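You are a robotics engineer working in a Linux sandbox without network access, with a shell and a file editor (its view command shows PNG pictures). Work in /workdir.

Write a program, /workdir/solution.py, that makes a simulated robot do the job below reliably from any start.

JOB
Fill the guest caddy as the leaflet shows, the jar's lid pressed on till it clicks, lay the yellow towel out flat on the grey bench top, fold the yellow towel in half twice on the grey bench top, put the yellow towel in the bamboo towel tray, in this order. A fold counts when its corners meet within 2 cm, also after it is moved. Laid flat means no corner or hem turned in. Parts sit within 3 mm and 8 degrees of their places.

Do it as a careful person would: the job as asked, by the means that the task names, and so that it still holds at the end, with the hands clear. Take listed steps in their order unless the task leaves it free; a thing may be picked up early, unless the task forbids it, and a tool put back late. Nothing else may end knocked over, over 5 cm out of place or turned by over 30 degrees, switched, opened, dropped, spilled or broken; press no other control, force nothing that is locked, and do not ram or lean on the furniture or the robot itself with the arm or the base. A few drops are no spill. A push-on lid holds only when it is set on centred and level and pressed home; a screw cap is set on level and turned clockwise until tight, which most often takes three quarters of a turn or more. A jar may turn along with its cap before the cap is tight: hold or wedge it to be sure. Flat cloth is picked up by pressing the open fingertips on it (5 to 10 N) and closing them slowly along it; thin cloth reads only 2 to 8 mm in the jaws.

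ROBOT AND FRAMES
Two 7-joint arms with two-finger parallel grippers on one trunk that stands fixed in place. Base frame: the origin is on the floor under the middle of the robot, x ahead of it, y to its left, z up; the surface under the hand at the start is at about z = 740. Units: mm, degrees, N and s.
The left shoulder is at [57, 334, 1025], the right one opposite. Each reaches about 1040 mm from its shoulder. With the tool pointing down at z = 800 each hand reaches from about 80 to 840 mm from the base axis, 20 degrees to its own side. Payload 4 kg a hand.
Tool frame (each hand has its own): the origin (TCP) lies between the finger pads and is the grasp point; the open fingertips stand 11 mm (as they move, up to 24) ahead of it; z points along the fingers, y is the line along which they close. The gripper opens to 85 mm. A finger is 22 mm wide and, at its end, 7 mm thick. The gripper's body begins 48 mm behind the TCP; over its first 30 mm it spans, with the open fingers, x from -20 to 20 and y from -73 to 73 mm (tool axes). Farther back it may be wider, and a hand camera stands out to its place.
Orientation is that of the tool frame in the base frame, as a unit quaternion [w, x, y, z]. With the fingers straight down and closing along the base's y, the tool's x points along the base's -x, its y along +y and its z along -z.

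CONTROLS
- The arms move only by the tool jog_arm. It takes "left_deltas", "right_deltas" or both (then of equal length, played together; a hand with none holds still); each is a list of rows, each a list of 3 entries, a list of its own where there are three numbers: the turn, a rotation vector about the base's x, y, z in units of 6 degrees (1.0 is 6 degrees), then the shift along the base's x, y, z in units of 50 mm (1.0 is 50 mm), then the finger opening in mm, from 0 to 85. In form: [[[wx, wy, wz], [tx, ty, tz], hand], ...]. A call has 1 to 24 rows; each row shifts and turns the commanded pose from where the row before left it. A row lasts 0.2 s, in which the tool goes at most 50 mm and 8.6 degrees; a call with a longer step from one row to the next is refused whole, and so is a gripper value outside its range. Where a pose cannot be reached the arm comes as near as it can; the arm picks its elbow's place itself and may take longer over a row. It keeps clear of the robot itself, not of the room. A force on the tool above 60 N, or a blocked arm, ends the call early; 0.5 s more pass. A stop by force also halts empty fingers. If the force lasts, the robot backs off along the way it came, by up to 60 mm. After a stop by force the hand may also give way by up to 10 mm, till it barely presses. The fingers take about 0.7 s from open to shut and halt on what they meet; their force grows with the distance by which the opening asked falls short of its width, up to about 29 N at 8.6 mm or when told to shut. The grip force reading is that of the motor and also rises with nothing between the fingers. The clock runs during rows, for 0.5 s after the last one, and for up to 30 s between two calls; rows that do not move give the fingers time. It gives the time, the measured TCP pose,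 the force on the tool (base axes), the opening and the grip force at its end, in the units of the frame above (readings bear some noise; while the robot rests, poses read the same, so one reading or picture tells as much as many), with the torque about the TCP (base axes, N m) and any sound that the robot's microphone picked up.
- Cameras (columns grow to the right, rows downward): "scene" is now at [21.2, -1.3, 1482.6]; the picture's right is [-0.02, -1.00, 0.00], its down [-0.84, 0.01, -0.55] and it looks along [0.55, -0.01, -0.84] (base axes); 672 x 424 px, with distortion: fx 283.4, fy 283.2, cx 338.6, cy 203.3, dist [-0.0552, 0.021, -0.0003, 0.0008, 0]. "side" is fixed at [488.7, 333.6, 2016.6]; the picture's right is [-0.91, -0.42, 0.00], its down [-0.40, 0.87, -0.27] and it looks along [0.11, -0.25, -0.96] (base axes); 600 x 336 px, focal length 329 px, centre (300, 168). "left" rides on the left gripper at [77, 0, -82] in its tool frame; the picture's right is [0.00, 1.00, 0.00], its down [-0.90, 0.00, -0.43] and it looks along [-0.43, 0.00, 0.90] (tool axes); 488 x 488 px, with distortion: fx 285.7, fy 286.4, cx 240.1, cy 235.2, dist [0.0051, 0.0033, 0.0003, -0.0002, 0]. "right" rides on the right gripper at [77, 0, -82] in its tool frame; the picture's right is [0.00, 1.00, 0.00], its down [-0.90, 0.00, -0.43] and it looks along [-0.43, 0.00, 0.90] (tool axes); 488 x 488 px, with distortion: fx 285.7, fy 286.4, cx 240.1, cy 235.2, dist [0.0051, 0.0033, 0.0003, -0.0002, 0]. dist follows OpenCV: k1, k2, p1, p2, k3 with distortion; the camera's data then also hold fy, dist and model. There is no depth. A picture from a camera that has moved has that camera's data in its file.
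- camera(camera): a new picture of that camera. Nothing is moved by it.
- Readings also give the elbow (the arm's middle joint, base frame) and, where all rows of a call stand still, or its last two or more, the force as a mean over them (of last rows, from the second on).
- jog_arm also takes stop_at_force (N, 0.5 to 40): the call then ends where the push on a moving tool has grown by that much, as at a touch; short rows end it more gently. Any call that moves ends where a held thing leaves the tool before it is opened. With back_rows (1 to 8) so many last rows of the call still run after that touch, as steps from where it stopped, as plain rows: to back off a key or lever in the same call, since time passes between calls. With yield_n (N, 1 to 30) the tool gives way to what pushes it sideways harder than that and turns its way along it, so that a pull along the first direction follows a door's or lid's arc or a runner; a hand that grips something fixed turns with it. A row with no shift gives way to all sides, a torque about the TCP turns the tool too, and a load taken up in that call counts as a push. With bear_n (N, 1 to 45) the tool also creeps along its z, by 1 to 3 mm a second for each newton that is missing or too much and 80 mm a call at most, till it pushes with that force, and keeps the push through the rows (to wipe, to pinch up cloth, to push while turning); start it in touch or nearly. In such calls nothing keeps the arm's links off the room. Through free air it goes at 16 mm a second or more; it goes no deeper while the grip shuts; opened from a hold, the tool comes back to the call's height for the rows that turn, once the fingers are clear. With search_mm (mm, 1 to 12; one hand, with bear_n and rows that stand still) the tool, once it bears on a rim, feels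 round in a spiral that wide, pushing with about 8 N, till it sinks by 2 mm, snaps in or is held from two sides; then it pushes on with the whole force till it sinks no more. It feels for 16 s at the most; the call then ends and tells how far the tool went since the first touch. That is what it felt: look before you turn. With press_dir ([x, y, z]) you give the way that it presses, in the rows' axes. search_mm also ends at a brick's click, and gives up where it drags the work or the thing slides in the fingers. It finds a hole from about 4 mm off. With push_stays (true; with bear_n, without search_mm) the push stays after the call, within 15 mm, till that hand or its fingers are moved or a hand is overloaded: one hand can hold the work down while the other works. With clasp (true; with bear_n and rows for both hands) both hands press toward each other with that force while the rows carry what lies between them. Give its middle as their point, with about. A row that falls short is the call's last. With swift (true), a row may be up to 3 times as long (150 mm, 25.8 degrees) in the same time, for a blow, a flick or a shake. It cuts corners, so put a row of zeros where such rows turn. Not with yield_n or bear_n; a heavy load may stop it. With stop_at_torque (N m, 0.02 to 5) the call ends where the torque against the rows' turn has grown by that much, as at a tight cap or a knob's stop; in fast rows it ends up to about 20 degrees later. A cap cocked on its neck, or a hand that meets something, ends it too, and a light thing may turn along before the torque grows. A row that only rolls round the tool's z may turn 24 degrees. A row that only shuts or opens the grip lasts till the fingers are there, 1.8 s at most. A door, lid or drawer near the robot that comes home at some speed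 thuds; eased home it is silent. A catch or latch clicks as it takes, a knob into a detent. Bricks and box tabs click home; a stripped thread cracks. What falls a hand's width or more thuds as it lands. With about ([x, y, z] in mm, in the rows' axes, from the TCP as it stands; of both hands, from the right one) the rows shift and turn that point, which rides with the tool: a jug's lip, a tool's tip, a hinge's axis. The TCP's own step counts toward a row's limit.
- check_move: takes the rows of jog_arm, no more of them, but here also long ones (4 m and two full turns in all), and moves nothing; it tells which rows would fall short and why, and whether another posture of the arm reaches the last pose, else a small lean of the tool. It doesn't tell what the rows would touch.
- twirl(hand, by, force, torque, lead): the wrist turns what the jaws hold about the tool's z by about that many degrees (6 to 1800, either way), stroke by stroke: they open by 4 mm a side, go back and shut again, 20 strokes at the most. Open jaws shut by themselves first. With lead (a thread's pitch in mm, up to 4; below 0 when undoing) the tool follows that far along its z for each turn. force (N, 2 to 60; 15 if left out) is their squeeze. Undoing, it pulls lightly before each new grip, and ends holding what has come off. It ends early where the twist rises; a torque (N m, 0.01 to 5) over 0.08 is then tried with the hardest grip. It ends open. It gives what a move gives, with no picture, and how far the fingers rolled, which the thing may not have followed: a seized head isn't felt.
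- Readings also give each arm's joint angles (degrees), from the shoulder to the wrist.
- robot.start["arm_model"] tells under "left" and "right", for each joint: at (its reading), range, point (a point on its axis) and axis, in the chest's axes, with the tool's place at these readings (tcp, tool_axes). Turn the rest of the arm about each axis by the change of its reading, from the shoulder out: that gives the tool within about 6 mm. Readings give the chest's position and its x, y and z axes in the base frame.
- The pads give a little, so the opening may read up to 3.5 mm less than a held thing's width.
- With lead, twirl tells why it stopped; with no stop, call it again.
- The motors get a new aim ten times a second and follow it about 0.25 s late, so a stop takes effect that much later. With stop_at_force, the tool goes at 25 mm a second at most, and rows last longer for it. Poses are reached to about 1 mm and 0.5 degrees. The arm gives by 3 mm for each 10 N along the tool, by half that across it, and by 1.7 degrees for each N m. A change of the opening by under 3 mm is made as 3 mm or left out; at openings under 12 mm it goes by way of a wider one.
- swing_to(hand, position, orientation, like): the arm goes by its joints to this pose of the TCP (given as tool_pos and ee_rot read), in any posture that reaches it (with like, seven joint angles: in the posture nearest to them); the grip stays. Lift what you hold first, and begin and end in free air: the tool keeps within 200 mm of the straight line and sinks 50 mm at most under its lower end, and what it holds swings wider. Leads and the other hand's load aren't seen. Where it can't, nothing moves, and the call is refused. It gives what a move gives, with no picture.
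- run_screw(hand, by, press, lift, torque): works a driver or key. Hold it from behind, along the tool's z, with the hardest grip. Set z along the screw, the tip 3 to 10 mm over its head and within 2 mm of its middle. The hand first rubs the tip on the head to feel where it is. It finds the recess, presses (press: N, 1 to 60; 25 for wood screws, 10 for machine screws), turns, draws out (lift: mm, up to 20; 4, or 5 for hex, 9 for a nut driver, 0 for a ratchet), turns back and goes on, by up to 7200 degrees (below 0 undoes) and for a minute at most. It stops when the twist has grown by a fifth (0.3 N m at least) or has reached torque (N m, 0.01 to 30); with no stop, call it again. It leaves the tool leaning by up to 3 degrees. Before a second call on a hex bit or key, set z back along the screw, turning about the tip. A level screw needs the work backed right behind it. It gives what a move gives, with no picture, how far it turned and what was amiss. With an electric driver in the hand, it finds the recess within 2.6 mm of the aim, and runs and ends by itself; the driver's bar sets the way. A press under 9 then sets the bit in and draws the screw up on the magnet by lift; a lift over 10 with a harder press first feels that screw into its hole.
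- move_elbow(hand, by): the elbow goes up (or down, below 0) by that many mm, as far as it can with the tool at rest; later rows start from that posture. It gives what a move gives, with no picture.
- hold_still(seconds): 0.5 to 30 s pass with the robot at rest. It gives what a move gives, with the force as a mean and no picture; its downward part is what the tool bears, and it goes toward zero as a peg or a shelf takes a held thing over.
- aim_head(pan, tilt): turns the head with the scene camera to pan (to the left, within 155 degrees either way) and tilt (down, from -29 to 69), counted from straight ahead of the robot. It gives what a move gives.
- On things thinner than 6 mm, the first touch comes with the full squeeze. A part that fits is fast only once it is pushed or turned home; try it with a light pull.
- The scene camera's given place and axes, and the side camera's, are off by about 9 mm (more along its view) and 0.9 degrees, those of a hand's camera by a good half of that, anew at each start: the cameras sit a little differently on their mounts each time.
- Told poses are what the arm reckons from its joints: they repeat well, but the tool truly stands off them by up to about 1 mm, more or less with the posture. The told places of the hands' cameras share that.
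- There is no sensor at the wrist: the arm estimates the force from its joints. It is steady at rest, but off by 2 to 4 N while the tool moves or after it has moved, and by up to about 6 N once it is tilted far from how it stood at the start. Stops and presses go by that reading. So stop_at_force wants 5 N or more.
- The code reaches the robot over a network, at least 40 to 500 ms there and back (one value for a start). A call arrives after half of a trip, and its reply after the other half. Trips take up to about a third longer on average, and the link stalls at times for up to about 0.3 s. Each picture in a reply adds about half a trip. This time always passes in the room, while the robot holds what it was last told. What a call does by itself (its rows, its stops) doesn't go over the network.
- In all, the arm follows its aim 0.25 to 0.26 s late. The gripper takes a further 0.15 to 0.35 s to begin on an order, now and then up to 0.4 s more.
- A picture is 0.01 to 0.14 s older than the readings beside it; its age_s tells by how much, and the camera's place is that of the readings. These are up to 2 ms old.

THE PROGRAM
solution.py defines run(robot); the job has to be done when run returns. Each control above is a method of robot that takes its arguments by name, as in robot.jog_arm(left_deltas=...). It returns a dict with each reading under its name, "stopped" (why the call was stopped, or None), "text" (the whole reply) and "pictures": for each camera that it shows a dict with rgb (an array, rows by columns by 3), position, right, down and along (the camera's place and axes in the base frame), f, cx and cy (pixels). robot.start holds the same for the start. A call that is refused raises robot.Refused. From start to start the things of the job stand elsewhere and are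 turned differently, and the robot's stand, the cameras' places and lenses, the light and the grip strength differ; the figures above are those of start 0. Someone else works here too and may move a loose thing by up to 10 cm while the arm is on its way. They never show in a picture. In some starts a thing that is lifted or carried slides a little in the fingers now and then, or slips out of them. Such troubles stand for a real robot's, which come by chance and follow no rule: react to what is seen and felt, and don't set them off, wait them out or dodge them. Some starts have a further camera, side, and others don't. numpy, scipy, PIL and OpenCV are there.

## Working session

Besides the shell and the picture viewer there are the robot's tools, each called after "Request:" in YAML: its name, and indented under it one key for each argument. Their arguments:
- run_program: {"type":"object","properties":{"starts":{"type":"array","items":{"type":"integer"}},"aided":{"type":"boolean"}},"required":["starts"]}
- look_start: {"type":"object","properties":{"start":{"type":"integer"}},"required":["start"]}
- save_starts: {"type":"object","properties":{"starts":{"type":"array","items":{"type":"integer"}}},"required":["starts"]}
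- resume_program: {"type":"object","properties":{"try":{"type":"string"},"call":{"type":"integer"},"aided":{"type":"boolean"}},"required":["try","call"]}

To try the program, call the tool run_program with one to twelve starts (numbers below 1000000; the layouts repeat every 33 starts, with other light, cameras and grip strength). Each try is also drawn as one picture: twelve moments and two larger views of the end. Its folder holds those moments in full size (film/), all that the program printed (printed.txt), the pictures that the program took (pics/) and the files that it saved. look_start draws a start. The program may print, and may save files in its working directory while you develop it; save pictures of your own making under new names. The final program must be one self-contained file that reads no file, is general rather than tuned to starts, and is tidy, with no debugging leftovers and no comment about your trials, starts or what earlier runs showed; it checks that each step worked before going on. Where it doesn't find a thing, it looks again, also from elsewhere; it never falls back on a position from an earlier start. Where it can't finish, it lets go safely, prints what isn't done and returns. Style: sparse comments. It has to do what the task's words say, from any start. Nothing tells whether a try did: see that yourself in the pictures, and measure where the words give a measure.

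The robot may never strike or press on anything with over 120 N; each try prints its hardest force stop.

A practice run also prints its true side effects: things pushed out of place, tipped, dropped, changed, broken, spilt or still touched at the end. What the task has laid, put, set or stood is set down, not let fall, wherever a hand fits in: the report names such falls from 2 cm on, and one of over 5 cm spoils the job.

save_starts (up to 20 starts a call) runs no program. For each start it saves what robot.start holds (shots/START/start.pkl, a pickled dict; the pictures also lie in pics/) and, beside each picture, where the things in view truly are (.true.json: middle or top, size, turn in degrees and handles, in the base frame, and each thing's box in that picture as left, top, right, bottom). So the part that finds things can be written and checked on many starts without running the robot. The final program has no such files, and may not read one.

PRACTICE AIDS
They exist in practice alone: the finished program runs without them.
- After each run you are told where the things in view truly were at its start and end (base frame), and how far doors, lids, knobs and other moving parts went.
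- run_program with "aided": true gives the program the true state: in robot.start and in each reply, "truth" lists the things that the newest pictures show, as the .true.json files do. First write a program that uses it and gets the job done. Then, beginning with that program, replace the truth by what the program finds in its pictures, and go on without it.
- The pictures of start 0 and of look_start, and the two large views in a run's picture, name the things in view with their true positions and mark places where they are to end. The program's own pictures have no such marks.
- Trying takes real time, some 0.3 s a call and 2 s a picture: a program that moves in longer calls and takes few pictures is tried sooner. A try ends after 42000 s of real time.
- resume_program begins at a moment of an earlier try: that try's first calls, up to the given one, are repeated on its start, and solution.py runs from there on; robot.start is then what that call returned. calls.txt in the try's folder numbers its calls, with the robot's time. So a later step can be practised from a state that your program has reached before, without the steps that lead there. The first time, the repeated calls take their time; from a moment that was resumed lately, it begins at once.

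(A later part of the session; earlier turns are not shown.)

Request:
run_program:
  starts: [264,265,266,267,268,269,270,271,272,273,274,275]
  aided: true

```text
start 264: the program ran to its end; ended at 337 s after 140 calls; force stops 0; side effects: none; picture: runs/073_start264/film.png
truly, at the start (base frame, mm): walnut guest caddy middle [597.0, 142.0, 753.0], turned -128.0 degrees; green shampoo bottle middle [738.0, 417.0, 786.0], turned -87.0 degrees; yellow conditioner bottle middle [733.0, 507.0, 786.0], turned -87.0 degrees; blue shower gel bottle middle [740.0, 372.0, 786.0], turned -87.0 degrees; pink body milk bottle middle [735.0, 462.0, 786.0], turned -87.0 degrees; cotton pad jar middle [667.0, 501.0, 769.0], turned -173.0 degrees; white tumbler middle [669.0, 388.0, 785.0], turned -87.0 degrees; guest soap dish middle [532.0, 464.0, 754.0], turned -87.0 degrees; lavender soap bar middle [597.0, 475.0, 758.0], turned -87.0 degrees; wooden jar lid middle [599.0, 385.0, 754.0], turned -87.0 degrees; yellow towel middle [638.0, -74.0, 762.0], its own corners [[625.0, 11.0, 743.0], [557.0, -100.0, 752.0], [550.0, -215.0, 747.0], [670.0, 14.0, 776.0]], 25% lying open; grey bench top top [600.0, -10.0, 740.0], turned -90.0 degrees; bamboo towel tray top [630.0, -450.0, 746.0], turned -90.0 degrees; cream toiletries tray middle [632.0, 432.0, 746.0], turned -87.0 degrees; bamboo towel tray middle [630.0, -450.0, 754.0], turned -90.0 degrees
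truly, at the end (base frame, mm): walnut guest caddy middle [597.0, 142.0, 753.0], turned -128.0 degrees; green shampoo bottle middle [738.0, 417.0, 786.0], turned -87.0 degrees; yellow conditioner bottle middle [733.0, 507.0, 786.0], turned -87.0 degrees; blue shower gel bottle middle [740.0, 372.0, 786.0], turned -87.0 degrees; pink body milk bottle middle [735.0, 462.0, 786.0], turned -87.0 degrees; cotton pad jar middle [667.0, 501.0, 769.0], turned -173.0 degrees; white tumbler middle [669.0, 388.0, 785.0], turned -87.0 degrees; guest soap dish middle [532.0, 464.0, 754.0], turned -87.0 degrees; lavender soap bar middle [597.0, 475.0, 758.0], turned -87.0 degrees; wooden jar lid middle [599.0, 385.0, 754.0], turned -87.0 degrees; yellow towel middle [653.0, -447.0, 758.0], its own corners [[565.0, -379.0, 749.0], [560.0, -387.0, 773.0], [564.0, -365.0, 759.0], [567.0, -365.0, 753.0]], 28% lying open; grey bench top top [600.0, -10.0, 740.0], turned -90.0 degrees; bamboo towel tray top [630.0, -450.0, 746.0], turned -90.0 degrees; bamboo towel tray middle [630.0, -450.0, 754.0], turned -90.0 degrees; cream toiletries tray middle [632.0, 432.0, 746.0], turned -87.0 degrees

start 265: the program ran to its end; ended at 451 s after 160 calls; force stops 0; side effects: none; picture: runs/073_start265/film.png
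truly, at the start (base frame, mm): walnut guest caddy middle [639.0, 139.0, 753.0], turned 8.0 degrees; green shampoo bottle middle [730.0, 423.0, 786.0], turned -87.0 degrees; yellow conditioner bottle middle [725.0, 513.0, 786.0], turned -87.0 degrees; blue shower gel bottle middle [732.0, 378.0, 786.0], turned -87.0 degrees; pink body milk bottle middle [727.0, 468.0, 786.0], turned -87.0 degrees; cotton pad jar middle [656.0, 489.0, 769.0], turned -87.0 degrees; white tumbler middle [661.0, 394.0, 785.0], turned -87.0 degrees; guest soap dish middle [524.0, 470.0, 754.0], turned -87.0 degrees; lavender soap bar middle [589.0, 481.0, 758.0], turned -87.0 degrees; wooden jar lid middle [591.0, 391.0, 754.0], turned -87.0 degrees; yellow towel middle [624.0, -106.0, 762.0], its own corners [[634.0, 0.0, 743.0], [542.0, -96.0, 749.0], [490.0, -200.0, 747.0], [690.0, -43.0, 762.0]], 26% lying open; grey bench top top [600.0, -10.0, 740.0], turned -90.0 degrees; bamboo towel tray top [630.0, -450.0, 746.0], turned -90.0 degrees; cream toiletries tray middle [624.0, 437.0, 746.0], turned -87.0 degrees; guest caddy leaflet middle [892.0, 220.0, 873.0], turned -90.0 degrees; bamboo towel tray middle [630.0, -450.0, 754.0], turned -90.0 degrees
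truly, at the end (base frame, mm): walnut guest caddy middle [639.0, 139.0, 753.0], turned 8.0 degrees; green shampoo bottle middle [730.0, 423.0, 786.0], turned -87.0 degrees; yellow conditioner bottle middle [725.0, 513.0, 786.0], turned -87.0 degrees; blue shower gel bottle middle [732.0, 378.0, 786.0], turned -87.0 degrees; pink body milk bottle middle [727.0, 468.0, 786.0], turned -87.0 degrees; cotton pad jar middle [656.0, 489.0, 769.0], turned -87.0 degrees; white tumbler middle [661.0, 394.0, 785.0], turned -87.0 degrees; guest soap dish middle [524.0, 470.0, 754.0], turned -87.0 degrees; lavender soap bar middle [589.0, 481.0, 758.0], turned -87.0 degrees; wooden jar lid middle [591.0, 391.0, 754.0], turned -87.0 degrees; yellow towel middle [438.0, -148.0, 743.0], its own corners [[249.0, -308.0, 743.0], [252.0, -22.0, 743.0], [625.0, 15.0, 745.0], [646.0, -281.0, 748.0]], 100% lying open; grey bench top top [600.0, -10.0, 740.0], turned -90.0 degrees; bamboo towel tray top [630.0, -450.0, 746.0], turned -90.0 degrees; cream toiletries tray middle [624.0, 437.0, 746.0], turned -87.0 degrees
^^^^
  File "solution.py", line 2168, in _logged
    if r.get('time_s', 0) > CAP: raise RuntimeError('time cap')
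                                 ^^^^^^^^^^^^^^^^^^^^^^^^^^^^^^
RuntimeError: time cap

start 266: the program ran to its end; ended at 338 s after 142 calls; force stops 0; side effects: none; picture: runs/073_start266/film.png
truly, at the start (base frame, mm): walnut guest caddy middle [603.0, 138.0, 753.0], turned -1.0 degrees; green shampoo bottle middle [726.0, 401.0, 786.0], turned -94.0 degrees; yellow conditioner bottle middle [732.0, 491.0, 786.0], turned -94.0 degrees; blue shower gel bottle middle [723.0, 357.0, 786.0], turned -94.0 degrees; pink body milk bottle middle [729.0, 446.0, 786.0], turned -94.0 degrees; cotton pad jar middle [661.0, 476.0, 769.0], turned -94.0 degrees; white tumbler middle [655.0, 381.0, 785.0], turned -94.0 degrees; guest soap dish middle [528.0, 473.0, 754.0], turned -94.0 degrees; lavender soap bar middle [594.0, 475.0, 758.0], turned -94.0 degrees; wooden jar lid middle [585.0, 386.0, 754.0], turned -94.0 degrees; yellow towel middle [726.0, -122.0, 761.0], its own corners [[673.0, -24.0, 748.0], [654.0, -162.0, 756.0], [656.0, -275.0, 746.0], [750.0, -48.0, 758.0]], 26% lying open; grey bench top top [600.0, -10.0, 740.0], turned -90.0 degrees; bamboo towel tray top [630.0, -450.0, 746.0], turned -90.0 degrees; cream toiletries tray middle [623.0, 428.0, 746.0], turned -94.0 degrees; bamboo towel tray middle [630.0, -450.0, 754.0], turned -90.0 degrees
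truly, at the end (base frame, mm): walnut guest caddy middle [603.0, 138.0, 753.0], turned -1.0 degrees; green shampoo bottle middle [726.0, 401.0, 786.0], turned -94.0 degrees; yellow conditioner bottle middle [732.0, 491.0, 786.0], turned -94.0 degrees; blue shower gel bottle middle [723.0, 357.0, 786.0], turned -94.0 degrees; pink body milk bottle middle [729.0, 446.0, 786.0], turned -94.0 degrees; cotton pad jar middle [661.0, 476.0, 769.0], turned -94.0 degrees; white tumbler middle [655.0, 381.0, 785.0], turned -94.0 degrees; guest soap dish middle [528.0, 473.0, 754.0], turned -94.0 degrees; lavender soap bar middle [594.0, 475.0, 758.0], turned -94.0 degrees; wooden jar lid middle [585.0, 386.0, 754.0], turned -94.0 degrees; yellow towel middle [644.0, -452.0, 758.0], its own corners [[560.0, -386.0, 749.0], [555.0, -379.0, 767.0], [558.0, -364.0, 756.0], [561.0, -369.0, 751.0]], 27% lying open; grey bench top top [600.0, -10.0, 740.0], turned -90.0 degrees; bamboo towel tray top [630.0, -450.0, 746.0], turned -90.0 degrees; bamboo towel tray middle [630.0, -450.0, 754.0], turned -90.0 degrees; cream toiletries tray middle [623.0, 428.0, 746.0], turned -94.0 degrees

start 267: the program ran to its end; ended at 454 s after 166 calls; force stops 0; side effects: guest towel is still touched; picture: runs/073_start267/film.png
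truly, at the start (base frame, mm): walnut guest caddy middle [503.0, 121.0, 753.0], turned -66.0 degrees; green shampoo bottle middle [734.0, 358.0, 786.0], turned -88.0 degrees; yellow conditioner bottle middle [731.0, 448.0, 786.0], turned -88.0 degrees; blue shower gel bottle middle [735.0, 313.0, 786.0], turned -88.0 degrees; pink body milk bottle middle [732.0, 403.0, 786.0], turned -88.0 degrees; cotton pad jar middle [673.0, 402.0, 769.0], turned -17.0 degrees; white tumbler middle [665.0, 331.0, 785.0], turned -88.0 degrees; guest soap dish middle [529.0, 410.0, 754.0], turned -88.0 degrees; lavender soap bar middle [595.0, 419.0, 758.0], turned -88.0 degrees; wooden jar lid middle [595.0, 329.0, 754.0], turned -88.0 degrees; yellow towel middle [712.0, -177.0, 762.0], its own corners [[684.0, -70.0, 744.0], [633.0, -192.0, 748.0], [611.0, -315.0, 744.0], [739.0, -98.0, 785.0]], 26% lying open; grey bench top top [600.0, -60.0, 740.0], turned -90.0 degrees; bamboo towel tray top [630.0, -500.0, 746.0], turned -90.0 degrees; cream toiletries tray middle [628.0, 375.0, 746.0], turned -88.0 degrees; guest caddy leaflet middle [888.0, 131.0, 873.0], turned -89.0 degrees; bamboo towel tray middle [630.0, -500.0, 754.0], turned -90.0 degrees
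truly, at the end (base frame, mm): walnut guest caddy middle [503.0, 121.0, 753.0], turned -66.0 degrees; green shampoo bottle middle [734.0, 358.0, 786.0], turned -88.0 degrees; yellow conditioner bottle middle [731.0, 448.0, 786.0], turned -88.0 degrees; blue shower gel bottle middle [735.0, 313.0, 786.0], turned -88.0 degrees; pink body milk bottle middle [732.0, 403.0, 786.0], turned -88.0 degrees; cotton pad jar middle [673.0, 402.0, 769.0], turned -17.0 degrees; white tumbler middle [665.0, 331.0, 785.0], turned -88.0 degrees; guest soap dish middle [529.0, 410.0, 754.0], turned -88.0 degrees; lavender soap bar middle [595.0, 419.0, 758.0], turned -88.0 degrees; wooden jar lid middle [595.0, 329.0, 754.0], turned -88.0 degrees; yellow towel middle [582.0, -69.0, 1104.0], its own corners [[516.0, -70.0, 1072.0], [661.0, -65.0, 946.0], [610.0, -86.0, 948.0], [564.0, -71.0, 1090.0]], 15% lying open; grey bench top top [600.0, -60.0, 740.0], turned -90.0 degrees; bamboo towel tray top [630.0, -500.0, 746.0], turned -90.0 degrees; cream toiletries tray middle [628.0, 375.0, 746.0], turned -88.0 degrees
^^^^
  File "solution.py", line 2168, in _logged
    if r.get('time_s', 0) > CAP: raise RuntimeError('time cap')
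                                 ^^^^^^^^^^^^^^^^^^^^^^^^^^^^^^
RuntimeError: time cap

start 268: the program ran to its end; ended at 453 s after 141 calls; force stops 0; side effects: guest towel is still touched; picture: runs/073_start268/film.png
truly, at the start (base frame, mm): walnut guest caddy middle [569.0, 158.0, 753.0], turned 158.0 degrees; green shampoo bottle middle [729.0, 414.0, 786.0], turned -92.0 degrees; yellow conditioner bottle middle [732.0, 504.0, 786.0], turned -92.0 degrees; blue shower gel bottle middle [728.0, 369.0, 786.0], turned -92.0 degrees; pink body milk bottle middle [731.0, 459.0, 786.0], turned -92.0 degrees; cotton pad jar middle [661.0, 487.0, 769.0], turned -92.0 degrees; white tumbler middle [673.0, 413.0, 785.0], turned -85.0 degrees; guest soap dish middle [528.0, 479.0, 754.0], turned -92.0 degrees; lavender soap bar middle [594.0, 484.0, 758.0], turned -92.0 degrees; wooden jar lid middle [589.0, 394.0, 754.0], turned -92.0 degrees; yellow towel middle [611.0, -77.0, 762.0], its own corners [[554.0, 22.0, 747.0], [543.0, -120.0, 756.0], [542.0, -227.0, 747.0], [637.0, 1.0, 769.0]], 26% lying open; grey bench top top [600.0, -10.0, 740.0], turned -90.0 degrees; bamboo towel tray top [630.0, -450.0, 746.0], turned -90.0 degrees; cream toiletries tray middle [625.0, 438.0, 746.0], turned -92.0 degrees; bamboo towel tray middle [630.0, -450.0, 754.0], turned -90.0 degrees
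truly, at the end (base frame, mm): walnut guest caddy middle [569.0, 158.0, 753.0], turned 158.0 degrees; green shampoo bottle middle [729.0, 414.0, 786.0], turned -92.0 degrees; yellow conditioner bottle middle [732.0, 504.0, 786.0], turned -92.0 degrees; blue shower gel bottle middle [728.0, 369.0, 786.0], turned -92.0 degrees; pink body milk bottle middle [731.0, 459.0, 786.0], turned -92.0 degrees; cotton pad jar middle [661.0, 487.0, 769.0], turned -92.0 degrees; white tumbler middle [673.0, 413.0, 785.0], turned -85.0 degrees; guest soap dish middle [528.0, 479.0, 754.0], turned -92.0 degrees; lavender soap bar middle [594.0, 484.0, 758.0], turned -92.0 degrees; wooden jar lid middle [589.0, 394.0, 754.0], turned -92.0 degrees; yellow towel middle [364.0, 57.0, 1121.0], its own corners [[351.0, 20.0, 950.0], [338.0, 21.0, 1161.0], [335.0, 14.0, 1194.0], [333.0, 96.0, 974.0]], 12% lying open; grey bench top top [600.0, -10.0, 740.0], turned -90.0 degrees; bamboo towel tray top [630.0, -450.0, 746.0], turned -90.0 degrees; cream toiletries tray middle [625.0, 438.0, 746.0], turned -92.0 degrees
^^^^
  File "solution.py", line 2168, in _logged
    if r.get('time_s', 0) > CAP: raise RuntimeError('time cap')
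                                 ^^^^^^^^^^^^^^^^^^^^^^^^^^^^^^
RuntimeError: time cap

start 269: the program ran to its end; ended at 375 s after 151 calls; force stops 0; side effects: none; picture: runs/073_start269/film.png
truly, at the start (base frame, mm): walnut guest caddy middle [529.0, 145.0, 753.0], turned -112.0 degrees; green shampoo bottle middle [725.0, 400.0, 786.0], turned -90.0 degrees; yellow conditioner bottle middle [725.0, 490.0, 786.0], turned -90.0 degrees; blue shower gel bottle middle [725.0, 355.0, 786.0], turned -90.0 degrees; pink body milk bottle middle [725.0, 445.0, 786.0], turned -90.0 degrees; cotton pad jar middle [669.0, 443.0, 769.0], turned 75.0 degrees; white tumbler middle [655.0, 375.0, 785.0], turned -90.0 degrees; guest soap dish middle [522.0, 458.0, 754.0], turned -90.0 degrees; lavender soap bar middle [588.0, 465.0, 758.0], turned -90.0 degrees; wooden jar lid middle [585.0, 375.0, 754.0], turned -90.0 degrees; yellow towel middle [615.0, -117.0, 763.0], its own corners [[594.0, 1.0, 743.0], [533.0, -116.0, 754.0], [491.0, -220.0, 746.0], [659.0, -27.0, 766.0]], 26% lying open; grey bench top top [600.0, -10.0, 740.0], turned -90.0 degrees; bamboo towel tray top [630.0, -450.0, 746.0], turned -90.0 degrees; cream toiletries tray middle [620.0, 420.0, 746.0], turned -90.0 degrees; bamboo towel tray middle [630.0, -450.0, 754.0], turned -90.0 degrees
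truly, at the end (base frame, mm): walnut guest caddy middle [529.0, 145.0, 753.0], turned -112.0 degrees; green shampoo bottle middle [725.0, 400.0, 786.0], turned -90.0 degrees; yellow conditioner bottle middle [725.0, 490.0, 786.0], turned -90.0 degrees; blue shower gel bottle middle [725.0, 355.0, 786.0], turned -90.0 degrees; pink body milk bottle middle [725.0, 445.0, 786.0], turned -90.0 degrees; cotton pad jar middle [669.0, 443.0, 769.0], turned 75.0 degrees; white tumbler middle [655.0, 375.0, 785.0], turned -90.0 degrees; guest soap dish middle [522.0, 458.0, 754.0], turned -90.0 degrees; lavender soap bar middle [588.0, 465.0, 758.0], turned -90.0 degrees; wooden jar lid middle [585.0, 375.0, 754.0], turned -90.0 degrees; yellow towel middle [638.0, -451.0, 758.0], its own corners [[540.0, -393.0, 749.0], [552.0, -391.0, 766.0], [542.0, -376.0, 758.0], [537.0, -380.0, 753.0]], 28% lying open; grey bench top top [600.0, -10.0, 740.0], turned -90.0 degrees; bamboo towel tray top [630.0, -450.0, 746.0], turned -90.0 degrees; bamboo towel tray middle [630.0, -450.0, 754.0], turned -90.0 degrees; cream toiletries tray middle [620.0, 420.0, 746.0], turned -90.0 degrees

start 270: the program ran to its end; ended at 400 s after 151 calls; force stops 0; side effects: none; picture: runs/073_start270/film.png
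truly, at the start (base frame, mm): walnut guest caddy middle [578.0, 163.0, 753.0], turned 163.0 degrees; green shampoo bottle middle [736.0, 409.0, 786.0], turned -85.0 degrees; yellow conditioner bottle middle [728.0, 499.0, 786.0], turned -85.0 degrees; blue shower gel bottle middle [740.0, 364.0, 786.0], turned -85.0 degrees; pink body milk bottle middle [732.0, 454.0, 786.0], turned -85.0 degrees; cotton pad jar middle [660.0, 473.0, 769.0], turned -85.0 degrees; white tumbler middle [668.0, 378.0, 785.0], turned -85.0 degrees; guest soap dish middle [529.0, 450.0, 754.0], turned -85.0 degrees; lavender soap bar middle [594.0, 462.0, 758.0], turned -85.0 degrees; wooden jar lid middle [598.0, 372.0, 754.0], turned -85.0 degrees; yellow towel middle [735.0, -127.0, 761.0], its own corners [[697.0, -27.0, 753.0], [663.0, -150.0, 745.0], [657.0, -274.0, 746.0], [755.0, -40.0, 770.0]], 26% lying open; grey bench top top [600.0, -10.0, 740.0], turned -90.0 degrees; bamboo towel tray top [630.0, -450.0, 746.0], turned -90.0 degrees; cream toiletries tray middle [629.0, 420.0, 746.0], turned -85.0 degrees; bamboo towel tray middle [630.0, -450.0, 754.0], turned -90.0 degrees
truly, at the end (base frame, mm): walnut guest caddy middle [578.0, 163.0, 753.0], turned 163.0 degrees; green shampoo bottle middle [736.0, 409.0, 786.0], turned -85.0 degrees; yellow conditioner bottle middle [728.0, 499.0, 786.0], turned -85.0 degrees; blue shower gel bottle middle [740.0, 364.0, 786.0], turned -85.0 degrees; pink body milk bottle middle [732.0, 454.0, 786.0], turned -85.0 degrees; cotton pad jar middle [660.0, 473.0, 769.0], turned -85.0 degrees; white tumbler middle [668.0, 378.0, 785.0], turned -85.0 degrees; guest soap dish middle [529.0, 450.0, 754.0], turned -85.0 degrees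; lavender soap bar middle [594.0, 462.0, 758.0], turned -85.0 degrees; wooden jar lid middle [598.0, 372.0, 754.0], turned -85.0 degrees; yellow towel middle [639.0, -443.0, 758.0], its own corners [[540.0, -380.0, 749.0], [554.0, -372.0, 765.0], [559.0, -356.0, 758.0], [552.0, -360.0, 753.0]], 28% lying open; grey bench top top [600.0, -10.0, 740.0], turned -90.0 degrees; bamboo towel tray top [630.0, -450.0, 746.0], turned -90.0 degrees; bamboo towel tray middle [630.0, -450.0, 754.0], turned -90.0 degrees; cream toiletries tray middle [629.0, 420.0, 746.0], turned -85.0 degrees

start 271: the program ran to its end; ended at 361 s after 153 calls; force stops 0; side effects: none; picture: runs/073_start271/film.png
truly, at the start (base frame, mm): walnut guest caddy middle [608.0, 111.0, 753.0], turned -171.0 degrees; green shampoo bottle middle [742.0, 424.0, 786.0], turned -90.0 degrees; yellow conditioner bottle middle [742.0, 514.0, 786.0], turned -90.0 degrees; blue shower gel bottle middle [741.0, 379.0, 786.0], turned -90.0 degrees; pink body milk bottle middle [742.0, 469.0, 786.0], turned -90.0 degrees; cotton pad jar middle [672.0, 495.0, 769.0], turned -90.0 degrees; white tumbler middle [671.0, 400.0, 785.0], turned -90.0 degrees; guest soap dish middle [539.0, 484.0, 754.0], turned -90.0 degrees; lavender soap bar middle [605.0, 490.0, 758.0], turned -90.0 degrees; wooden jar lid middle [601.0, 400.0, 754.0], turned -90.0 degrees; yellow towel middle [739.0, -125.0, 763.0], its own corners [[710.0, -19.0, 752.0], [660.0, -134.0, 752.0], [640.0, -254.0, 747.0], [772.0, -46.0, 780.0]], 26% lying open; grey bench top top [600.0, -10.0, 740.0], turned -90.0 degrees; bamboo towel tray top [630.0, -450.0, 746.0], turned -90.0 degrees; cream toiletries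 tray middle [637.0, 445.0, 746.0], turned -90.0 degrees; bamboo towel tray middle [630.0, -450.0, 754.0], turned -90.0 degrees
truly, at the end (base frame, mm): walnut guest caddy middle [608.0, 111.0, 753.0], turned -171.0 degrees; green shampoo bottle middle [742.0, 424.0, 786.0], turned -90.0 degrees; yellow conditioner bottle middle [742.0, 514.0, 786.0], turned -90.0 degrees; blue shower gel bottle middle [741.0, 379.0, 786.0], turned -90.0 degrees; pink body milk bottle middle [742.0, 469.0, 786.0], turned -90.0 degrees; cotton pad jar middle [672.0, 495.0, 769.0], turned -90.0 degrees; white tumbler middle [671.0, 400.0, 785.0], turned -90.0 degrees; guest soap dish middle [539.0, 484.0, 754.0], turned -90.0 degrees; lavender soap bar middle [605.0, 490.0, 758.0], turned -90.0 degrees; wooden jar lid middle [601.0, 400.0, 754.0], turned -90.0 degrees; yellow towel middle [642.0, -449.0, 758.0], its own corners [[543.0, -390.0, 749.0], [543.0, -388.0, 767.0], [549.0, -374.0, 760.0], [547.0, -378.0, 755.0]], 27% lying open; grey bench top top [600.0, -10.0, 740.0], turned -90.0 degrees; bamboo towel tray top [630.0, -450.0, 746.0], turned -90.0 degrees; bamboo towel tray middle [630.0, -450.0, 754.0], turned -90.0 degrees; cream toiletries tray middle [637.0, 445.0, 746.0], turned -90.0 degrees

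start 272: the program ran to its end; ended at 413 s after 154 calls; force stops 0; side effects: none; picture: runs/073_start272/film.png
truly, at the start (base frame, mm): walnut guest caddy middle [597.0, 161.0, 753.0], turned 23.0 degrees; green shampoo bottle middle [735.0, 401.0, 786.0], turned -91.0 degrees; yellow conditioner bottle middle [736.0, 491.0, 786.0], turned -91.0 degrees; blue shower gel bottle middle [734.0, 356.0, 786.0], turned -91.0 degrees; pink body milk bottle middle [736.0, 446.0, 786.0], turned -91.0 degrees; cotton pad jar middle [666.0, 472.0, 769.0], turned -91.0 degrees; white tumbler middle [665.0, 377.0, 785.0], turned -91.0 degrees; guest soap dish middle [533.0, 462.0, 754.0], turned -91.0 degrees; lavender soap bar middle [599.0, 468.0, 758.0], turned -91.0 degrees; wooden jar lid middle [595.0, 378.0, 754.0], turned -91.0 degrees; yellow towel middle [628.0, -79.0, 761.0], its own corners [[611.0, 33.0, 746.0], [538.0, -79.0, 752.0], [510.0, -194.0, 746.0], [678.0, 8.0, 764.0]], 26% lying open; grey bench top top [600.0, -10.0, 740.0], turned -90.0 degrees; bamboo towel tray top [630.0, -450.0, 746.0], turned -90.0 degrees; cream toiletries tray middle [630.0, 422.0, 746.0], turned -91.0 degrees; bamboo towel tray middle [630.0, -450.0, 754.0], turned -90.0 degrees
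truly, at the end (base frame, mm): walnut guest caddy middle [597.0, 161.0, 753.0], turned 23.0 degrees; green shampoo bottle middle [735.0, 401.0, 786.0], turned -91.0 degrees; yellow conditioner bottle middle [736.0, 491.0, 786.0], turned -91.0 degrees; blue shower gel bottle middle [734.0, 356.0, 786.0], turned -91.0 degrees; pink body milk bottle middle [736.0, 446.0, 786.0], turned -91.0 degrees; cotton pad jar middle [666.0, 472.0, 769.0], turned -91.0 degrees; white tumbler middle [665.0, 377.0, 785.0], turned -91.0 degrees; guest soap dish middle [533.0, 462.0, 754.0], turned -91.0 degrees; lavender soap bar middle [599.0, 468.0, 758.0], turned -91.0 degrees; wooden jar lid middle [595.0, 378.0, 754.0], turned -91.0 degrees; yellow towel middle [648.0, -453.0, 758.0], its own corners [[548.0, -398.0, 749.0], [560.0, -393.0, 767.0], [547.0, -381.0, 760.0], [550.0, -385.0, 754.0]], 27% lying open; grey bench top top [600.0, -10.0, 740.0], turned -90.0 degrees; bamboo towel tray top [630.0, -450.0, 746.0], turned -90.0 degrees; bamboo towel tray middle [630.0, -450.0, 754.0], turned -90.0 degrees; cream toiletries tray middle [630.0, 422.0, 746.0], turned -91.0 degrees

start 273: the program ran to its end; ended at 450 s after 171 calls; force stops 0; side effects: guest towel is still touched; picture: runs/073_start273/film.png
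truly, at the start (base frame, mm): walnut guest caddy middle [553.0, 152.0, 753.0], turned 177.0 degrees; green shampoo bottle middle [724.0, 414.0, 786.0], turned -93.0 degrees; yellow conditioner bottle middle [729.0, 504.0, 786.0], turned -93.0 degrees; blue shower gel bottle middle [722.0, 369.0, 786.0], turned -93.0 degrees; pink body milk bottle middle [726.0, 459.0, 786.0], turned -93.0 degrees; cotton pad jar middle [658.0, 487.0, 769.0], turned -93.0 degrees; white tumbler middle [653.0, 392.0, 785.0], turned -93.0 degrees; guest soap dish middle [524.0, 482.0, 754.0], turned -93.0 degrees; lavender soap bar middle [591.0, 486.0, 758.0], turned -93.0 degrees; wooden jar lid middle [583.0, 396.0, 754.0], turned -93.0 degrees; yellow towel middle [652.0, -84.0, 761.0], its own corners [[649.0, 27.0, 745.0], [567.0, -80.0, 747.0], [529.0, -192.0, 747.0], [699.0, 6.0, 768.0]], 26% lying open; grey bench top top [600.0, -10.0, 740.0], turned -90.0 degrees; bamboo towel tray top [630.0, -450.0, 746.0], turned -90.0 degrees; cream toiletries tray middle [620.0, 439.0, 746.0], turned -93.0 degrees
truly, at the end (base frame, mm): walnut guest caddy middle [553.0, 152.0, 753.0], turned 177.0 degrees; green shampoo bottle middle [724.0, 414.0, 786.0], turned -93.0 degrees; yellow conditioner bottle middle [729.0, 504.0, 786.0], turned -93.0 degrees; blue shower gel bottle middle [722.0, 369.0, 786.0], turned -93.0 degrees; pink body milk bottle middle [726.0, 459.0, 786.0], turned -93.0 degrees; cotton pad jar middle [658.0, 487.0, 769.0], turned -93.0 degrees; white tumbler middle [653.0, 392.0, 785.0], turned -93.0 degrees; guest soap dish middle [524.0, 482.0, 754.0], turned -93.0 degrees; lavender soap bar middle [591.0, 486.0, 758.0], turned -93.0 degrees; wooden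 jar lid middle [583.0, 396.0, 754.0], turned -93.0 degrees; yellow towel middle [192.0, -149.0, 981.0], its own corners [[215.0, -5.0, 1123.0], [212.0, -289.0, 1122.0], [178.0, -294.0, 795.0], [166.0, -4.0, 794.0]], 15% lying open; grey bench top top [600.0, -10.0, 740.0], turned -90.0 degrees; bamboo towel tray top [630.0, -450.0, 746.0], turned -90.0 degrees
^^^^
  File "solution.py", line 2168, in _logged
    if r.get('time_s', 0) > CAP: raise RuntimeError('time cap')
                                 ^^^^^^^^^^^^^^^^^^^^^^^^^^^^^^
RuntimeError: time cap

start 274: the program ran to its end; ended at 360 s after 147 calls; force stops 0; side effects: none; picture: runs/073_start274/film.png
truly, at the start (base frame, mm): walnut guest caddy middle [636.0, 179.0, 753.0], turned 169.0 degrees; green shampoo bottle middle [725.0, 400.0, 786.0], turned -90.0 degrees; yellow conditioner bottle middle [725.0, 490.0, 786.0], turned -90.0 degrees; blue shower gel bottle middle [725.0, 355.0, 786.0], turned -90.0 degrees; pink body milk bottle middle [725.0, 445.0, 786.0], turned -90.0 degrees; cotton pad jar middle [655.0, 470.0, 769.0], turned -90.0 degrees; white tumbler middle [655.0, 375.0, 785.0], turned -90.0 degrees; guest soap dish middle [522.0, 458.0, 754.0], turned -90.0 degrees; lavender soap bar middle [588.0, 465.0, 758.0], turned -90.0 degrees; wooden jar lid middle [585.0, 375.0, 754.0], turned -90.0 degrees; yellow towel middle [741.0, -127.0, 762.0], its own corners [[725.0, -16.0, 745.0], [658.0, -133.0, 750.0], [632.0, -249.0, 747.0], [772.0, -33.0, 774.0]], 26% lying open; grey bench top top [600.0, -10.0, 740.0], turned -90.0 degrees; bamboo towel tray top [630.0, -450.0, 746.0], turned -90.0 degrees; cream toiletries tray middle [620.0, 420.0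, 746.0], turned -90.0 degrees
truly, at the end (base frame, mm): walnut guest caddy middle [636.0, 179.0, 753.0], turned 169.0 degrees; green shampoo bottle middle [725.0, 400.0, 786.0], turned -90.0 degrees; yellow conditioner bottle middle [725.0, 490.0, 786.0], turned -90.0 degrees; blue shower gel bottle middle [725.0, 355.0, 786.0], turned -90.0 degrees; pink body milk bottle middle [725.0, 445.0, 786.0], turned -90.0 degrees; cotton pad jar middle [655.0, 470.0, 769.0], turned -90.0 degrees; white tumbler middle [655.0, 375.0, 785.0], turned -90.0 degrees; guest soap dish middle [522.0, 458.0, 754.0], turned -90.0 degrees; lavender soap bar middle [588.0, 465.0, 758.0], turned -90.0 degrees; wooden jar lid middle [585.0, 375.0, 754.0], turned -90.0 degrees; yellow towel middle [631.0, -448.0, 758.0], its own corners [[534.0, -390.0, 749.0], [550.0, -381.0, 767.0], [536.0, -369.0, 759.0], [529.0, -377.0, 753.0]], 27% lying open; grey bench top top [600.0, -10.0, 740.0], turned -90.0 degrees; bamboo towel tray top [630.0, -450.0, 746.0], turned -90.0 degrees; bamboo towel tray middle [630.0, -450.0, 754.0], turned -90.0 degrees; cream toiletries tray middle [620.0, 420.0, 746.0], turned -90.0 degrees

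start 275: the program ran to its end; ended at 462 s after 168 calls; force stops 0; side effects: none; picture: runs/073_start275/film.png
truly, at the start (base frame, mm): walnut guest caddy middle [614.0, 190.0, 753.0], turned -112.0 degrees; green shampoo bottle middle [730.0, 430.0, 786.0], turned -86.0 degrees; yellow conditioner bottle middle [723.0, 519.0, 786.0], turned -86.0 degrees; blue shower gel bottle middle [733.0, 385.0, 786.0], turned -86.0 degrees; pink body milk bottle middle [727.0, 475.0, 786.0], turned -86.0 degrees; cotton pad jar middle [655.0, 494.0, 769.0], turned -86.0 degrees; white tumbler middle [662.0, 399.0, 785.0], turned -86.0 degrees; guest soap dish middle [523.0, 472.0, 754.0], turned -86.0 degrees; lavender soap bar middle [588.0, 484.0, 758.0], turned -86.0 degrees; wooden jar lid middle [592.0, 394.0, 754.0], turned -86.0 degrees; yellow towel middle [622.0, -98.0, 762.0], its own corners [[636.0, 6.0, 743.0], [538.0, -87.0, 754.0], [489.0, -192.0, 744.0], [680.0, -18.0, 766.0]], 25% lying open; grey bench top top [600.0, -10.0, 740.0], turned -90.0 degrees; bamboo towel tray top [630.0, -450.0, 746.0], turned -90.0 degrees; cream toiletries tray middle [624.0, 442.0, 746.0], turned -86.0 degrees
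truly, at the end (base frame, mm): walnut guest caddy middle [614.0, 190.0, 753.0], turned -112.0 degrees; green shampoo bottle middle [730.0, 430.0, 786.0], turned -86.0 degrees; yellow conditioner bottle middle [723.0, 519.0, 786.0], turned -86.0 degrees; blue shower gel bottle middle [733.0, 385.0, 786.0], turned -86.0 degrees; pink body milk bottle middle [727.0, 475.0, 786.0], turned -86.0 degrees; cotton pad jar middle [655.0, 494.0, 769.0], turned -86.0 degrees; white tumbler middle [662.0, 399.0, 785.0], turned -86.0 degrees; guest soap dish middle [523.0, 472.0, 754.0], turned -86.0 degrees; lavender soap bar middle [588.0, 484.0, 758.0], turned -86.0 degrees; wooden jar lid middle [592.0, 394.0, 754.0], turned -86.0 degrees; yellow towel middle [390.0, -169.0, 752.0], its own corners [[444.0, -29.0, 743.0], [256.0, -253.0, 747.0], [256.0, -243.0, 748.0], [442.0, -17.0, 743.0]], 33% lying open; grey bench top top [600.0, -10.0, 740.0], turned -90.0 degrees; bamboo towel tray top [630.0, -450.0, 746.0], turned -90.0 degrees; cream toiletries tray middle [624.0, 442.0, 746.0], turned -86.0 degrees
^^^^
  File "solution.py", line 2168, in _logged
    if r.get('time_s', 0) > CAP: raise RuntimeError('time cap')
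                                 ^^^^^^^^^^^^^^^^^^^^^^^^^^^^^^
RuntimeError: time cap
```

```bash
cd /workdir; for d in runs/073_start*; do echo "== ${d: -3}"; grep -E "OFFS|> span a|> span \[|> edge|shortfall" $d/log.txt | cut -c1-110 | grep -v "^OFFS open"; done; python3 dev/four.py 073; python3 dev/m4.py 073 | sed "s/'//g"
```

```text
== 264
OFFS hang0 L -6 +8 -2 R-16 +7 +3 w 291 292 top 955.0
OFFS touch0 L-12+11 +4 R-14+10 +6 w 294 295 top 894.0
OFFS slack 1.5 twist 0 laid0 L-13+10 +5 R-12+10 +7 w 297 297 top 767.0
OFFS free L-13+11 +5 R-12+10 +7 w 296 297 top 760.0
  > span [439.4  -4.2] [ 252.5 -251.1] 309.7 [296.4 296.5]
  > edge [440.9  -1.3] [-0.6  3.3]
  > shortfall 18
== 265
== 266
OFFS hang0 L -4 +7 +1 R-33+10+11 w 295 294 top 956.0
OFFS touch0 L-13+14 +0 R-33+12+16 w 290 293 top 896.0
OFFS slack 1.5 twist 0 laid0 L-14+12 +0 R -6+13 +8 w 297 297 top 771.0
OFFS free L-12+13 +0 R -5+12 +8 w 296 297 top 759.0
  > span [434.7  -5.8] [ 253.6 -259.6] 311.9 [296.3 299.8]
  > edge [434.2  -8.6] [ 1.2 -2.5]
  > shortfall 13
== 267
OFFS hang0 L-16 +2 -2 R-12 +0+17 w 294 297 top 958.0
OFFS touch0 L-12 +4 +5 R -6 +3 +4 w 296 296 top 895.0
OFFS slack 3.0 twist 0 laid0 L-13 +4 +5 R -5 +3 +6 w 297 299 top 769.0
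OFFS hang1 L-17 +2 +0 R -1 +2+19 w 296 298 top 961.0
OFFS touch1 L-15 +3 +5 R +9 +1 +6 w 294 297 top 894.0
OFFS slack 3.0 twist -18 laid1 L-11 +3 +6 R+12 +2 +8 w 297 298 top 769.0
OFFS hang2 L-29 +7 +0 R-24 +5+19 w 295 298 top 961.0
== 268
OFFS hang0 L -5 -0 +2 R-59 +7+18 w 295 294 top 956.0
OFFS touch0 L-20 +5 +0 R-17 +3 +1 w 295 297 top 894.0
OFFS slack 1.5 twist 0 laid0 L-20 +6 +0 R-16 +3 +4 w 296 299 top 769.0
OFFS hang1 L -5 +5 +2 R-62+13+20 w 296 294 top 959.0
OFFS touch1 L-15 +6 +0 R-12 +5 +2 w 295 296 top 895.0
OFFS slack 1.5 twist -18 laid1 L-15 +6 +0 R-10 +5 +7 w 297 298 top 769.0
OFFS hang2 L -5 +3 +2 R-25 +6+18 w 297 295 top 959.0
== 269
OFFS hang0 L -7+15 +2 R-36+14 +9 w 293 296 top 956.0
OFFS touch0 L-10+15 +0 R-18+18 +0 w 296 293 top 894.0
OFFS slack 3.0 twist 0 laid0 L -9+16 +0 R-14+18 +1 w 297 295 top 767.0
OFFS hang1 L -8+10 -2 R-47+11+13 w 294 295 top 961.0
OFFS touch1 L-17+11 +0 R-14+13 +2 w 297 295 top 893.0
OFFS slack 0.0 twist 0 laid1 L-17+12 +0 R-13+14 +4 w 298 296 top 767.0
OFFS free L-17+12 +0 R-13+14 +4 w 297 296 top 758.0
  > span [435.    2.7] [ 244.3 -242.8] 310.9 [298.2 294.8]
  > edge [433.5   4.9] [-2.5  0.8]
  > shortfall 21
== 270
OFFS hang0 L-18+15 +0 R-44+16 +2 w 296 296 top 956.0
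OFFS touch0 L-11+13 +5 R-35+12+17 w 290 293 top 894.0
OFFS slack 1.5 twist 0 laid0 L-12+12 +5 R -4+12 +6 w 297 298 top 769.0
OFFS free L-10+12 +5 R -3+13 +6 w 298 298 top 756.0
  > span [432.   -2.3] [ 250.2 -255.9] 312.0 [296.8 300.5]
  > edge [431.8  -5.2] [ 1.5 -2.5]
  > shortfall 9
== 271
OFFS hang0 L -9 +4 +0 R -4 +4+13 w 296 296 top 955.0
OFFS touch0 L -9+10 +6 R -9 +6 +3 w 295 299 top 893.0
OFFS slack 3.0 twist 0 laid0 L-10 +9 +6 R -9 +6 +6 w 296 299 top 768.0
OFFS hang1 L -8 +8 +1 R -7 +9 +6 w 297 296 top 960.0
OFFS touch1 L -6 +9 +6 R -1 +9 +6 w 296 297 top 895.0
OFFS slack 3.0 twist -18 laid1 L -4+10 +7 R -0+10 +7 w 299 299 top 768.0
OFFS free L -4+10 +7 R -0+10 +7 w 298 298 top 756.0
  > span [427.3  -4.2] [ 242.6 -250.9] 308.2 [296.9 298.6]
  > edge [430.9  -3.7] [2.5 2.6]
  > shortfall 10
== 272
OFFS hang0 L-11 +5 +1 R-65+14+17 w 296 293 top 954.0
OFFS touch0 L -9+10 +7 R-37 +8 +0 w 289 293 top 893.0
OFFS slack 1.5 twist 0 laid0 L-10+10 +8 R-18+13 +5 w 298 295 top 769.0
OFFS free L-10 +9 +8 R-18+14 +6 w 299 294 top 761.0
  > span [433.4  -5.6] [ 250.7 -256.4] 310.3 [294.1 298.9]
  > edge [432.5  -5.7] [-0.6 -0.6]
  > shortfall 25
== 273
OFFS hang0 L-15 +4 +1 R -1 +2+12 w 294 297 top 956.0
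OFFS touch0 L-15 +5 +2 R-16 +4 +0 w 297 298 top 893.0
OFFS slack 3.0 twist 0 laid0 L-15 +5 +2 R-17 +4 +1 w 297 299 top 768.0
OFFS hang1 L-15 +7 +1 R -4 +6+12 w 295 296 top 961.0
OFFS touch1 L -8 +6 +6 R -3 +7 +5 w 296 296 top 896.0
OFFS slack 3.0 twist -18 laid1 L -6 +7 +6 R -1 +6 +6 w 297 298 top 768.0
OFFS hang2 L-18 +9 +3 R-40 +9+15 w 295 297 top 961.0
== 274
OFFS hang0 L -8 +5 -2 R-33 +6+14 w 296 297 top 956.0
OFFS touch0 L-14+10 +0 R-18 +9 +0 w 296 297 top 894.0
OFFS slack 1.5 twist 0 laid0 L-14+11 +0 R-16+10 +1 w 298 298 top 769.0
OFFS free L-14+11 +0 R-17+10 +2 w 297 298 top 760.0
  > span [431.2  -9.5] [ 245.5 -256.6] 309.1 [295.2 298.7]
  > edge [427.3  -8.1] [-3.9 -1.2]
  > shortfall 22
== 275
OFFS hang0 L -8 +6 +0 R-42 +7+14 w 293 295 top 957.0
OFFS touch0 L-13 +9 +0 R-16 +8 -4 w 293 293 top 895.0
OFFS slack 3.0 twist 0 laid0 L-14 +9 +0 R-15 +7 +0 w 296 297 top 769.0
OFFS hang1 L -8 +7 +1 R-36 +7+15 w 294 295 top 959.0
OFFS touch1 L-12 +8 +0 R-10 +7 +1 w 294 295 top 896.0
OFFS slack 3.0 twist -18 laid1 L-10 +8 +0 R -9 +7 +2 w 295 297 top 769.0
OFFS hang2 L -8 +8 +4 R-23 +7+13 w 295 296 top 961.0
264 | f -13 +12 -12 +12  -4  -5 z3,6,11,28 s19 | s -12 +11 -11 +13  -4  -5 z3,5,12,28 s19 | t  +2 +14  -1 +14  -5  -8 z9,13,19,33 s23
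266 | f -14 +12 -17 +15 -12  +2 z3,3,8,22 s23 | s -11 +15 -13 +19 -10  +5 z3,3,8,22 s23 | t  +1 +17  -2 +22  -5  +7 z9,11,16,27 s22
269 | f -17 +12  -8 +17  +0  +1 z3,3,12,20 s21 | s -17 +12  -9 +17  +0  +0 z3,3,12,20 s21 | t  -3 +13  +2 +17 +12  +2 z9,13,18,26 s19
270 | f -11 +13  -3 +18  -0  +4 z3,8,13,20 s18 | s -11 +13  -3 +18  -1  +2 z3,8,13,20 s18 | t +12 +20 +19 +24 +14  +8 z9,13,18,25 s31
271 | f  -4 +10  +1 +13  +0  +1 z3,9,14,20 s13 | s  -4 +10  +1 +14  +0  +2 z3,9,14,20 s14 | t  +4 +12  +6 +16  +0  +2 z9,15,20,27 s17
272 | f -10 +10 -14 +12  +7  +0 z3,8,14,22 s25 | s -10 +10 -14 +13  +7  -1 z3,8,14,22 s25 | t  +2 +13  -1 +17 +12  +5 z9,14,20,27 s18
274 | f -14  +9 -12 +13  +4  +2 z3,4,12,21 s20 | s -14 +10 -13 +14  +3  +0 z3,4,12,21 s21 | t  -5 +13  +2 +21 +16  +9 z9,13,19,27 s21
264 vis  +2  +1  +1  -0 | e -13 +11 -12 +10 | pinch-R1 +23 +54 [7.7, 7.7] | slide  +2  +1 >  +2  +1  +1  +1 | hand-L1 +20 -43 | R1-hand -19 +44 R0-hand -11 +26
266 vis  -3  +2  +6  -9 | e -12 +14  -5 +12 | pinch-R1 +18 +51 [11.1, 8.4] | slide  -0  -5 >  -0  -6  +1  -5 | hand-L1 +20 -42 | R1-hand -23 +45 R0-hand -18 +32
269 vis  -1  +1  -1  +0 | e -17 +12 -13 +14 | pinch-R1 +14 +53 [6.5, 6.8] | slide  -1  -4 >  -1  -4  -1  -4 | hand-L1 +12 -42 | R1-hand  -4 +47 R0-hand  +5 +31
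270 vis  -1  +3  -0 -10 | e -10 +12  -3 +13 | pinch-R1 +19 +53 [8.5, 8.8] | slide  -0  -3 >  -2  -4  -2  -5 | hand-L1 +23 -45 | R1-hand -15 +49 R0-hand -12 +35
271 vis  -2  +1  -2  -7 | e  -4 +10  +0 +10 | pinch-R1 +21 +54 [15.6, 13.3] | slide  -0  -1 >  -1  -2  -1  -2 | hand-L1 +19-127 | R1-hand -14+130 R0-hand -15+118
272 vis  -1  +0  +1  -1 | e -10  +9 -19 +14 | pinch-R1 +23 +50 [8.4, 8.8] | slide  -1  -5 >  -2  -5  -2  -6 | hand-L1 +21 -41 | R1-hand -25 +43 R0-hand  -3 +32
274 vis  +0  -2  +4  +0 | e -14 +11 -17 +10 | pinch-R1 +24 +50 [13.3, 13.3] | slide  -3  -8 >  -3  -9  -3  -7 | hand-L1 +21 -41 | R1-hand -19 +45 R0-hand  -3 +33
```

```bash
cd /workdir; for d in runs/073_start*; do echo -n "${d: -3} "; grep -m1 -o "SCORE flat t [0-9.]*" $d/log.txt | tr '\n' ' '; grep -o "t=[0-9.]* w=[0-9]*" $d/log.txt | tail -1 | tr '\n' ' '; grep -E "Trouble" $d/log.txt | cut -c12-60 | tr '\n' ';'; grep -c "> span [0-9]" $d/log.txt; done; for d in runs/049_start*; do grep -m1 -o "SCORE caddy t [0-9.]*" $d/log.txt | tr '\n' ' ';  awk '/SCORE caddy/{exit} {l=$0} /t=/{k=$0} END{match(k,/w=[0-9]*/); print substr(k,RSTART,RLENGTH)}' $d/log.txt; done; echo; grep -E "> (quad|tip|Trouble|peaks|blunt|marks|pinched)" runs/073_start265/log.txt | cut -c1-150; echo; awk '/SCORE fold1/{f=1} f' runs/072_start261/log.txt | grep -E "> (quad|tip|Trouble|peaks|blunt|marks|pinched)" | cut -c1-150; grep -h "in tray\|> tray" runs/073_start2{64,66,70,74}/log.txt | cut -c1-140
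```

```text
264 SCORE flat t 195.8 t=337.1 w=2279 1
265 SCORE flat t 270.6 t=451.2 w=3147  stopped in row 18 (right hand): the held thing l;2
266 SCORE flat t 200.5 t=337.6 w=2392 1
267 SCORE flat t 211.9 t=454.3 w=3322  stopped in row 11 (right hand): the arm was bloc;1
268 SCORE flat t 255.2 t=452.9 w=3337  stopped in row 11 (right hand): the arm was bloc;1
269 SCORE flat t 225.2 t=374.5 w=2735 1
270 SCORE flat t 257.1 t=399.8 w=2652 1
271 SCORE flat t 204.6 t=360.5 w=2480 1
272 SCORE flat t 266.6 t=413.1 w=2652 1
273 SCORE flat t 205.1 t=450.1 w=3390  stopped in row 11 (right hand): the arm was bloc; the towel was not held by a corner;1
274 SCORE flat t 213.8 t=360.2 w=2389 1
275 SCORE flat t 380.8 t=461.9 w=3438  stopped in row 11 (right hand): the arm was bloc;2
w=2290
w=2434
w=2398
w=2877
w=2458
SCORE caddy t 676.3 w=2154
w=2548
w=2344
w=2518
w=2848
SCORE caddy t 466.5 w=1393
w=2629

  > quad [[629, 1], [486, -203], [527, -224], [749, -104]] [1, 1, 0, 1] 32 [143. 247. 140. 135.] [105.  26.] 42 0.26
  > pinched [4.0]
  > tip (array([326.6,   1.4]), 115, 452)
  > pinched [7.2]
  > peaks [array([ 208.7, -121.4])]
  > pinched [4.8]
  > quad [[711, -13], [393, 4], [320, -285], [687, -305]] [0, 1, 1, 1] 50 [74. -5. 24.  2.] [35.  9.] -3 0.83
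  > pinched [6.0, 4.8]
  > quad [[644, -11], [247, -11], [247, -300], [639, -309]] [1, 1, 1, 1] 5 [-5.  5. -0. -5.] [-49.   1.] -1 1.01
  > marks [0.002, 0.007, 0.197, 0.001]
  > quad [[740, -10], [343, -13], [343, -309], [739, -310]] [1, 1, 1, 1] 2 [-6. -2. -4. -6.] [49. -1.] 0 1.03
  > marks [-0.003, 0.006, 0.228, 0.001]
  > pinched [13.6, 11.2]
  > Trouble stopped in row 18 (right hand): the held thing left the tool; the commanded pose is now the measured one
  > quad [[488, -97], [331, 69], [240, -64], [368, -133]] [1, 0, 1, 0] 41 [164. 133. 247. 169.] [-136.  103.] -40 0.26
  > pinched [6.0]
  > tip (array([407.8,   6.8]), 90, 468)
  > pinched [4.0]
  > peaks [array([ 220.6, -147.7])]
  > pinched [6.8]
  > quad [[695, -14], [347, -28], [319, -322], [717, -303]] [0, 0, 1, 1] 25 [44. -1. -7.  4.] [27. -8.] 3 0.94
  > marks [0.151, 0.031, 0.006, 0.003]

  > Trouble the first fold went wrong
  > quad [[584, -39], [444, 91], [258, -170], [405, -269]] [1, 1, 1, 1] 17 [201. -26. 215.   3.] [-70. -33.] -39 0.51
  > pinched [8.4, 8.8]
  > quad [[719, 84], [546, 95], [547, -220], [720, -210]] [1, 1, 0, 1] 19 [219. -21. 219.  -0.] [140.   2.] 0 0.48
  > pinched [8.4, 12.4]
  > tray towel tray [ 624.  -449.4  754. ] yaw -0.2 q 0.58 0.80 0.98 err [-6.   0.6  0. ] tilt 0 |
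  > tray towel tray [ 638.5 -449.5  754. ] yaw 179.8 q 0.72 0.88 1.00 err [ 8.5  0.5 -0. ] tilt 0 |
  > tray towel tray [ 629.6 -449.7  754. ] yaw -0.3 q 0.61 0.33 1.00 err [-0.4  0.3 -0. ] tilt 0 |
  > in tray [-79.8 -80.7] [132.4  85.5]
  > tray towel tray [ 637.6 -450.4  754. ] yaw -0.1 q 0.63 0.83 1.00 err [ 7.6 -0.4  0. ] tilt 0 |
  > tray towel tray [ 639.1 -450.9  754. ] yaw -0.1 q 0.70 0.86 1.00 err [ 9.1 -0.9  0. ] tilt 0 |
  > tray towel tray [ 628.1 -449.9  754. ] yaw 0.2 q 0.75 0.15 1.00 err [-1.9  0.1  0. ] tilt 0 |
  > in tray [ -89.3 -100.5] [126.9 101.1]
  > tray towel tray [ 629.7 -450.1  754. ] yaw 179.4 q 0.54 0.68 1.00 err [-0.3 -0.1  0. ] tilt 0 |
  > tray towel tray [ 638.1 -449.9  754. ] yaw -0.7 q 0.68 0.83 1.00 err [8.1 0.1 0. ] tilt 0 |
  > tray towel tray [ 629.4 -455.4  754. ] yaw -0.5 q 0.55 0.24 1.00 err [-0.6 -5.4  0. ] tilt 0 |
  > in tray [-93.2 -73.5] [128.1 106.4]
  > tray towel tray [ 638.2 -450.1  754. ] yaw 0.4 q 0.59 0.90 1.00 err [ 8.2 -0.1  0. ] tilt 0 |
  > tray towel tray [ 623.4 -450.4  754. ] yaw -179.6 q 0.68 0.85 0.97 err [-6.6 -0.4  0. ] tilt 0 |
  > tray towel tray [ 630.5 -455.4  754. ] yaw 0.6 q 0.55 0.56 1.00 err [ 0.5 -5.4  0. ] tilt 0 |
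  > in tray [-104.5  -77.4] [110.2  87.8]
```

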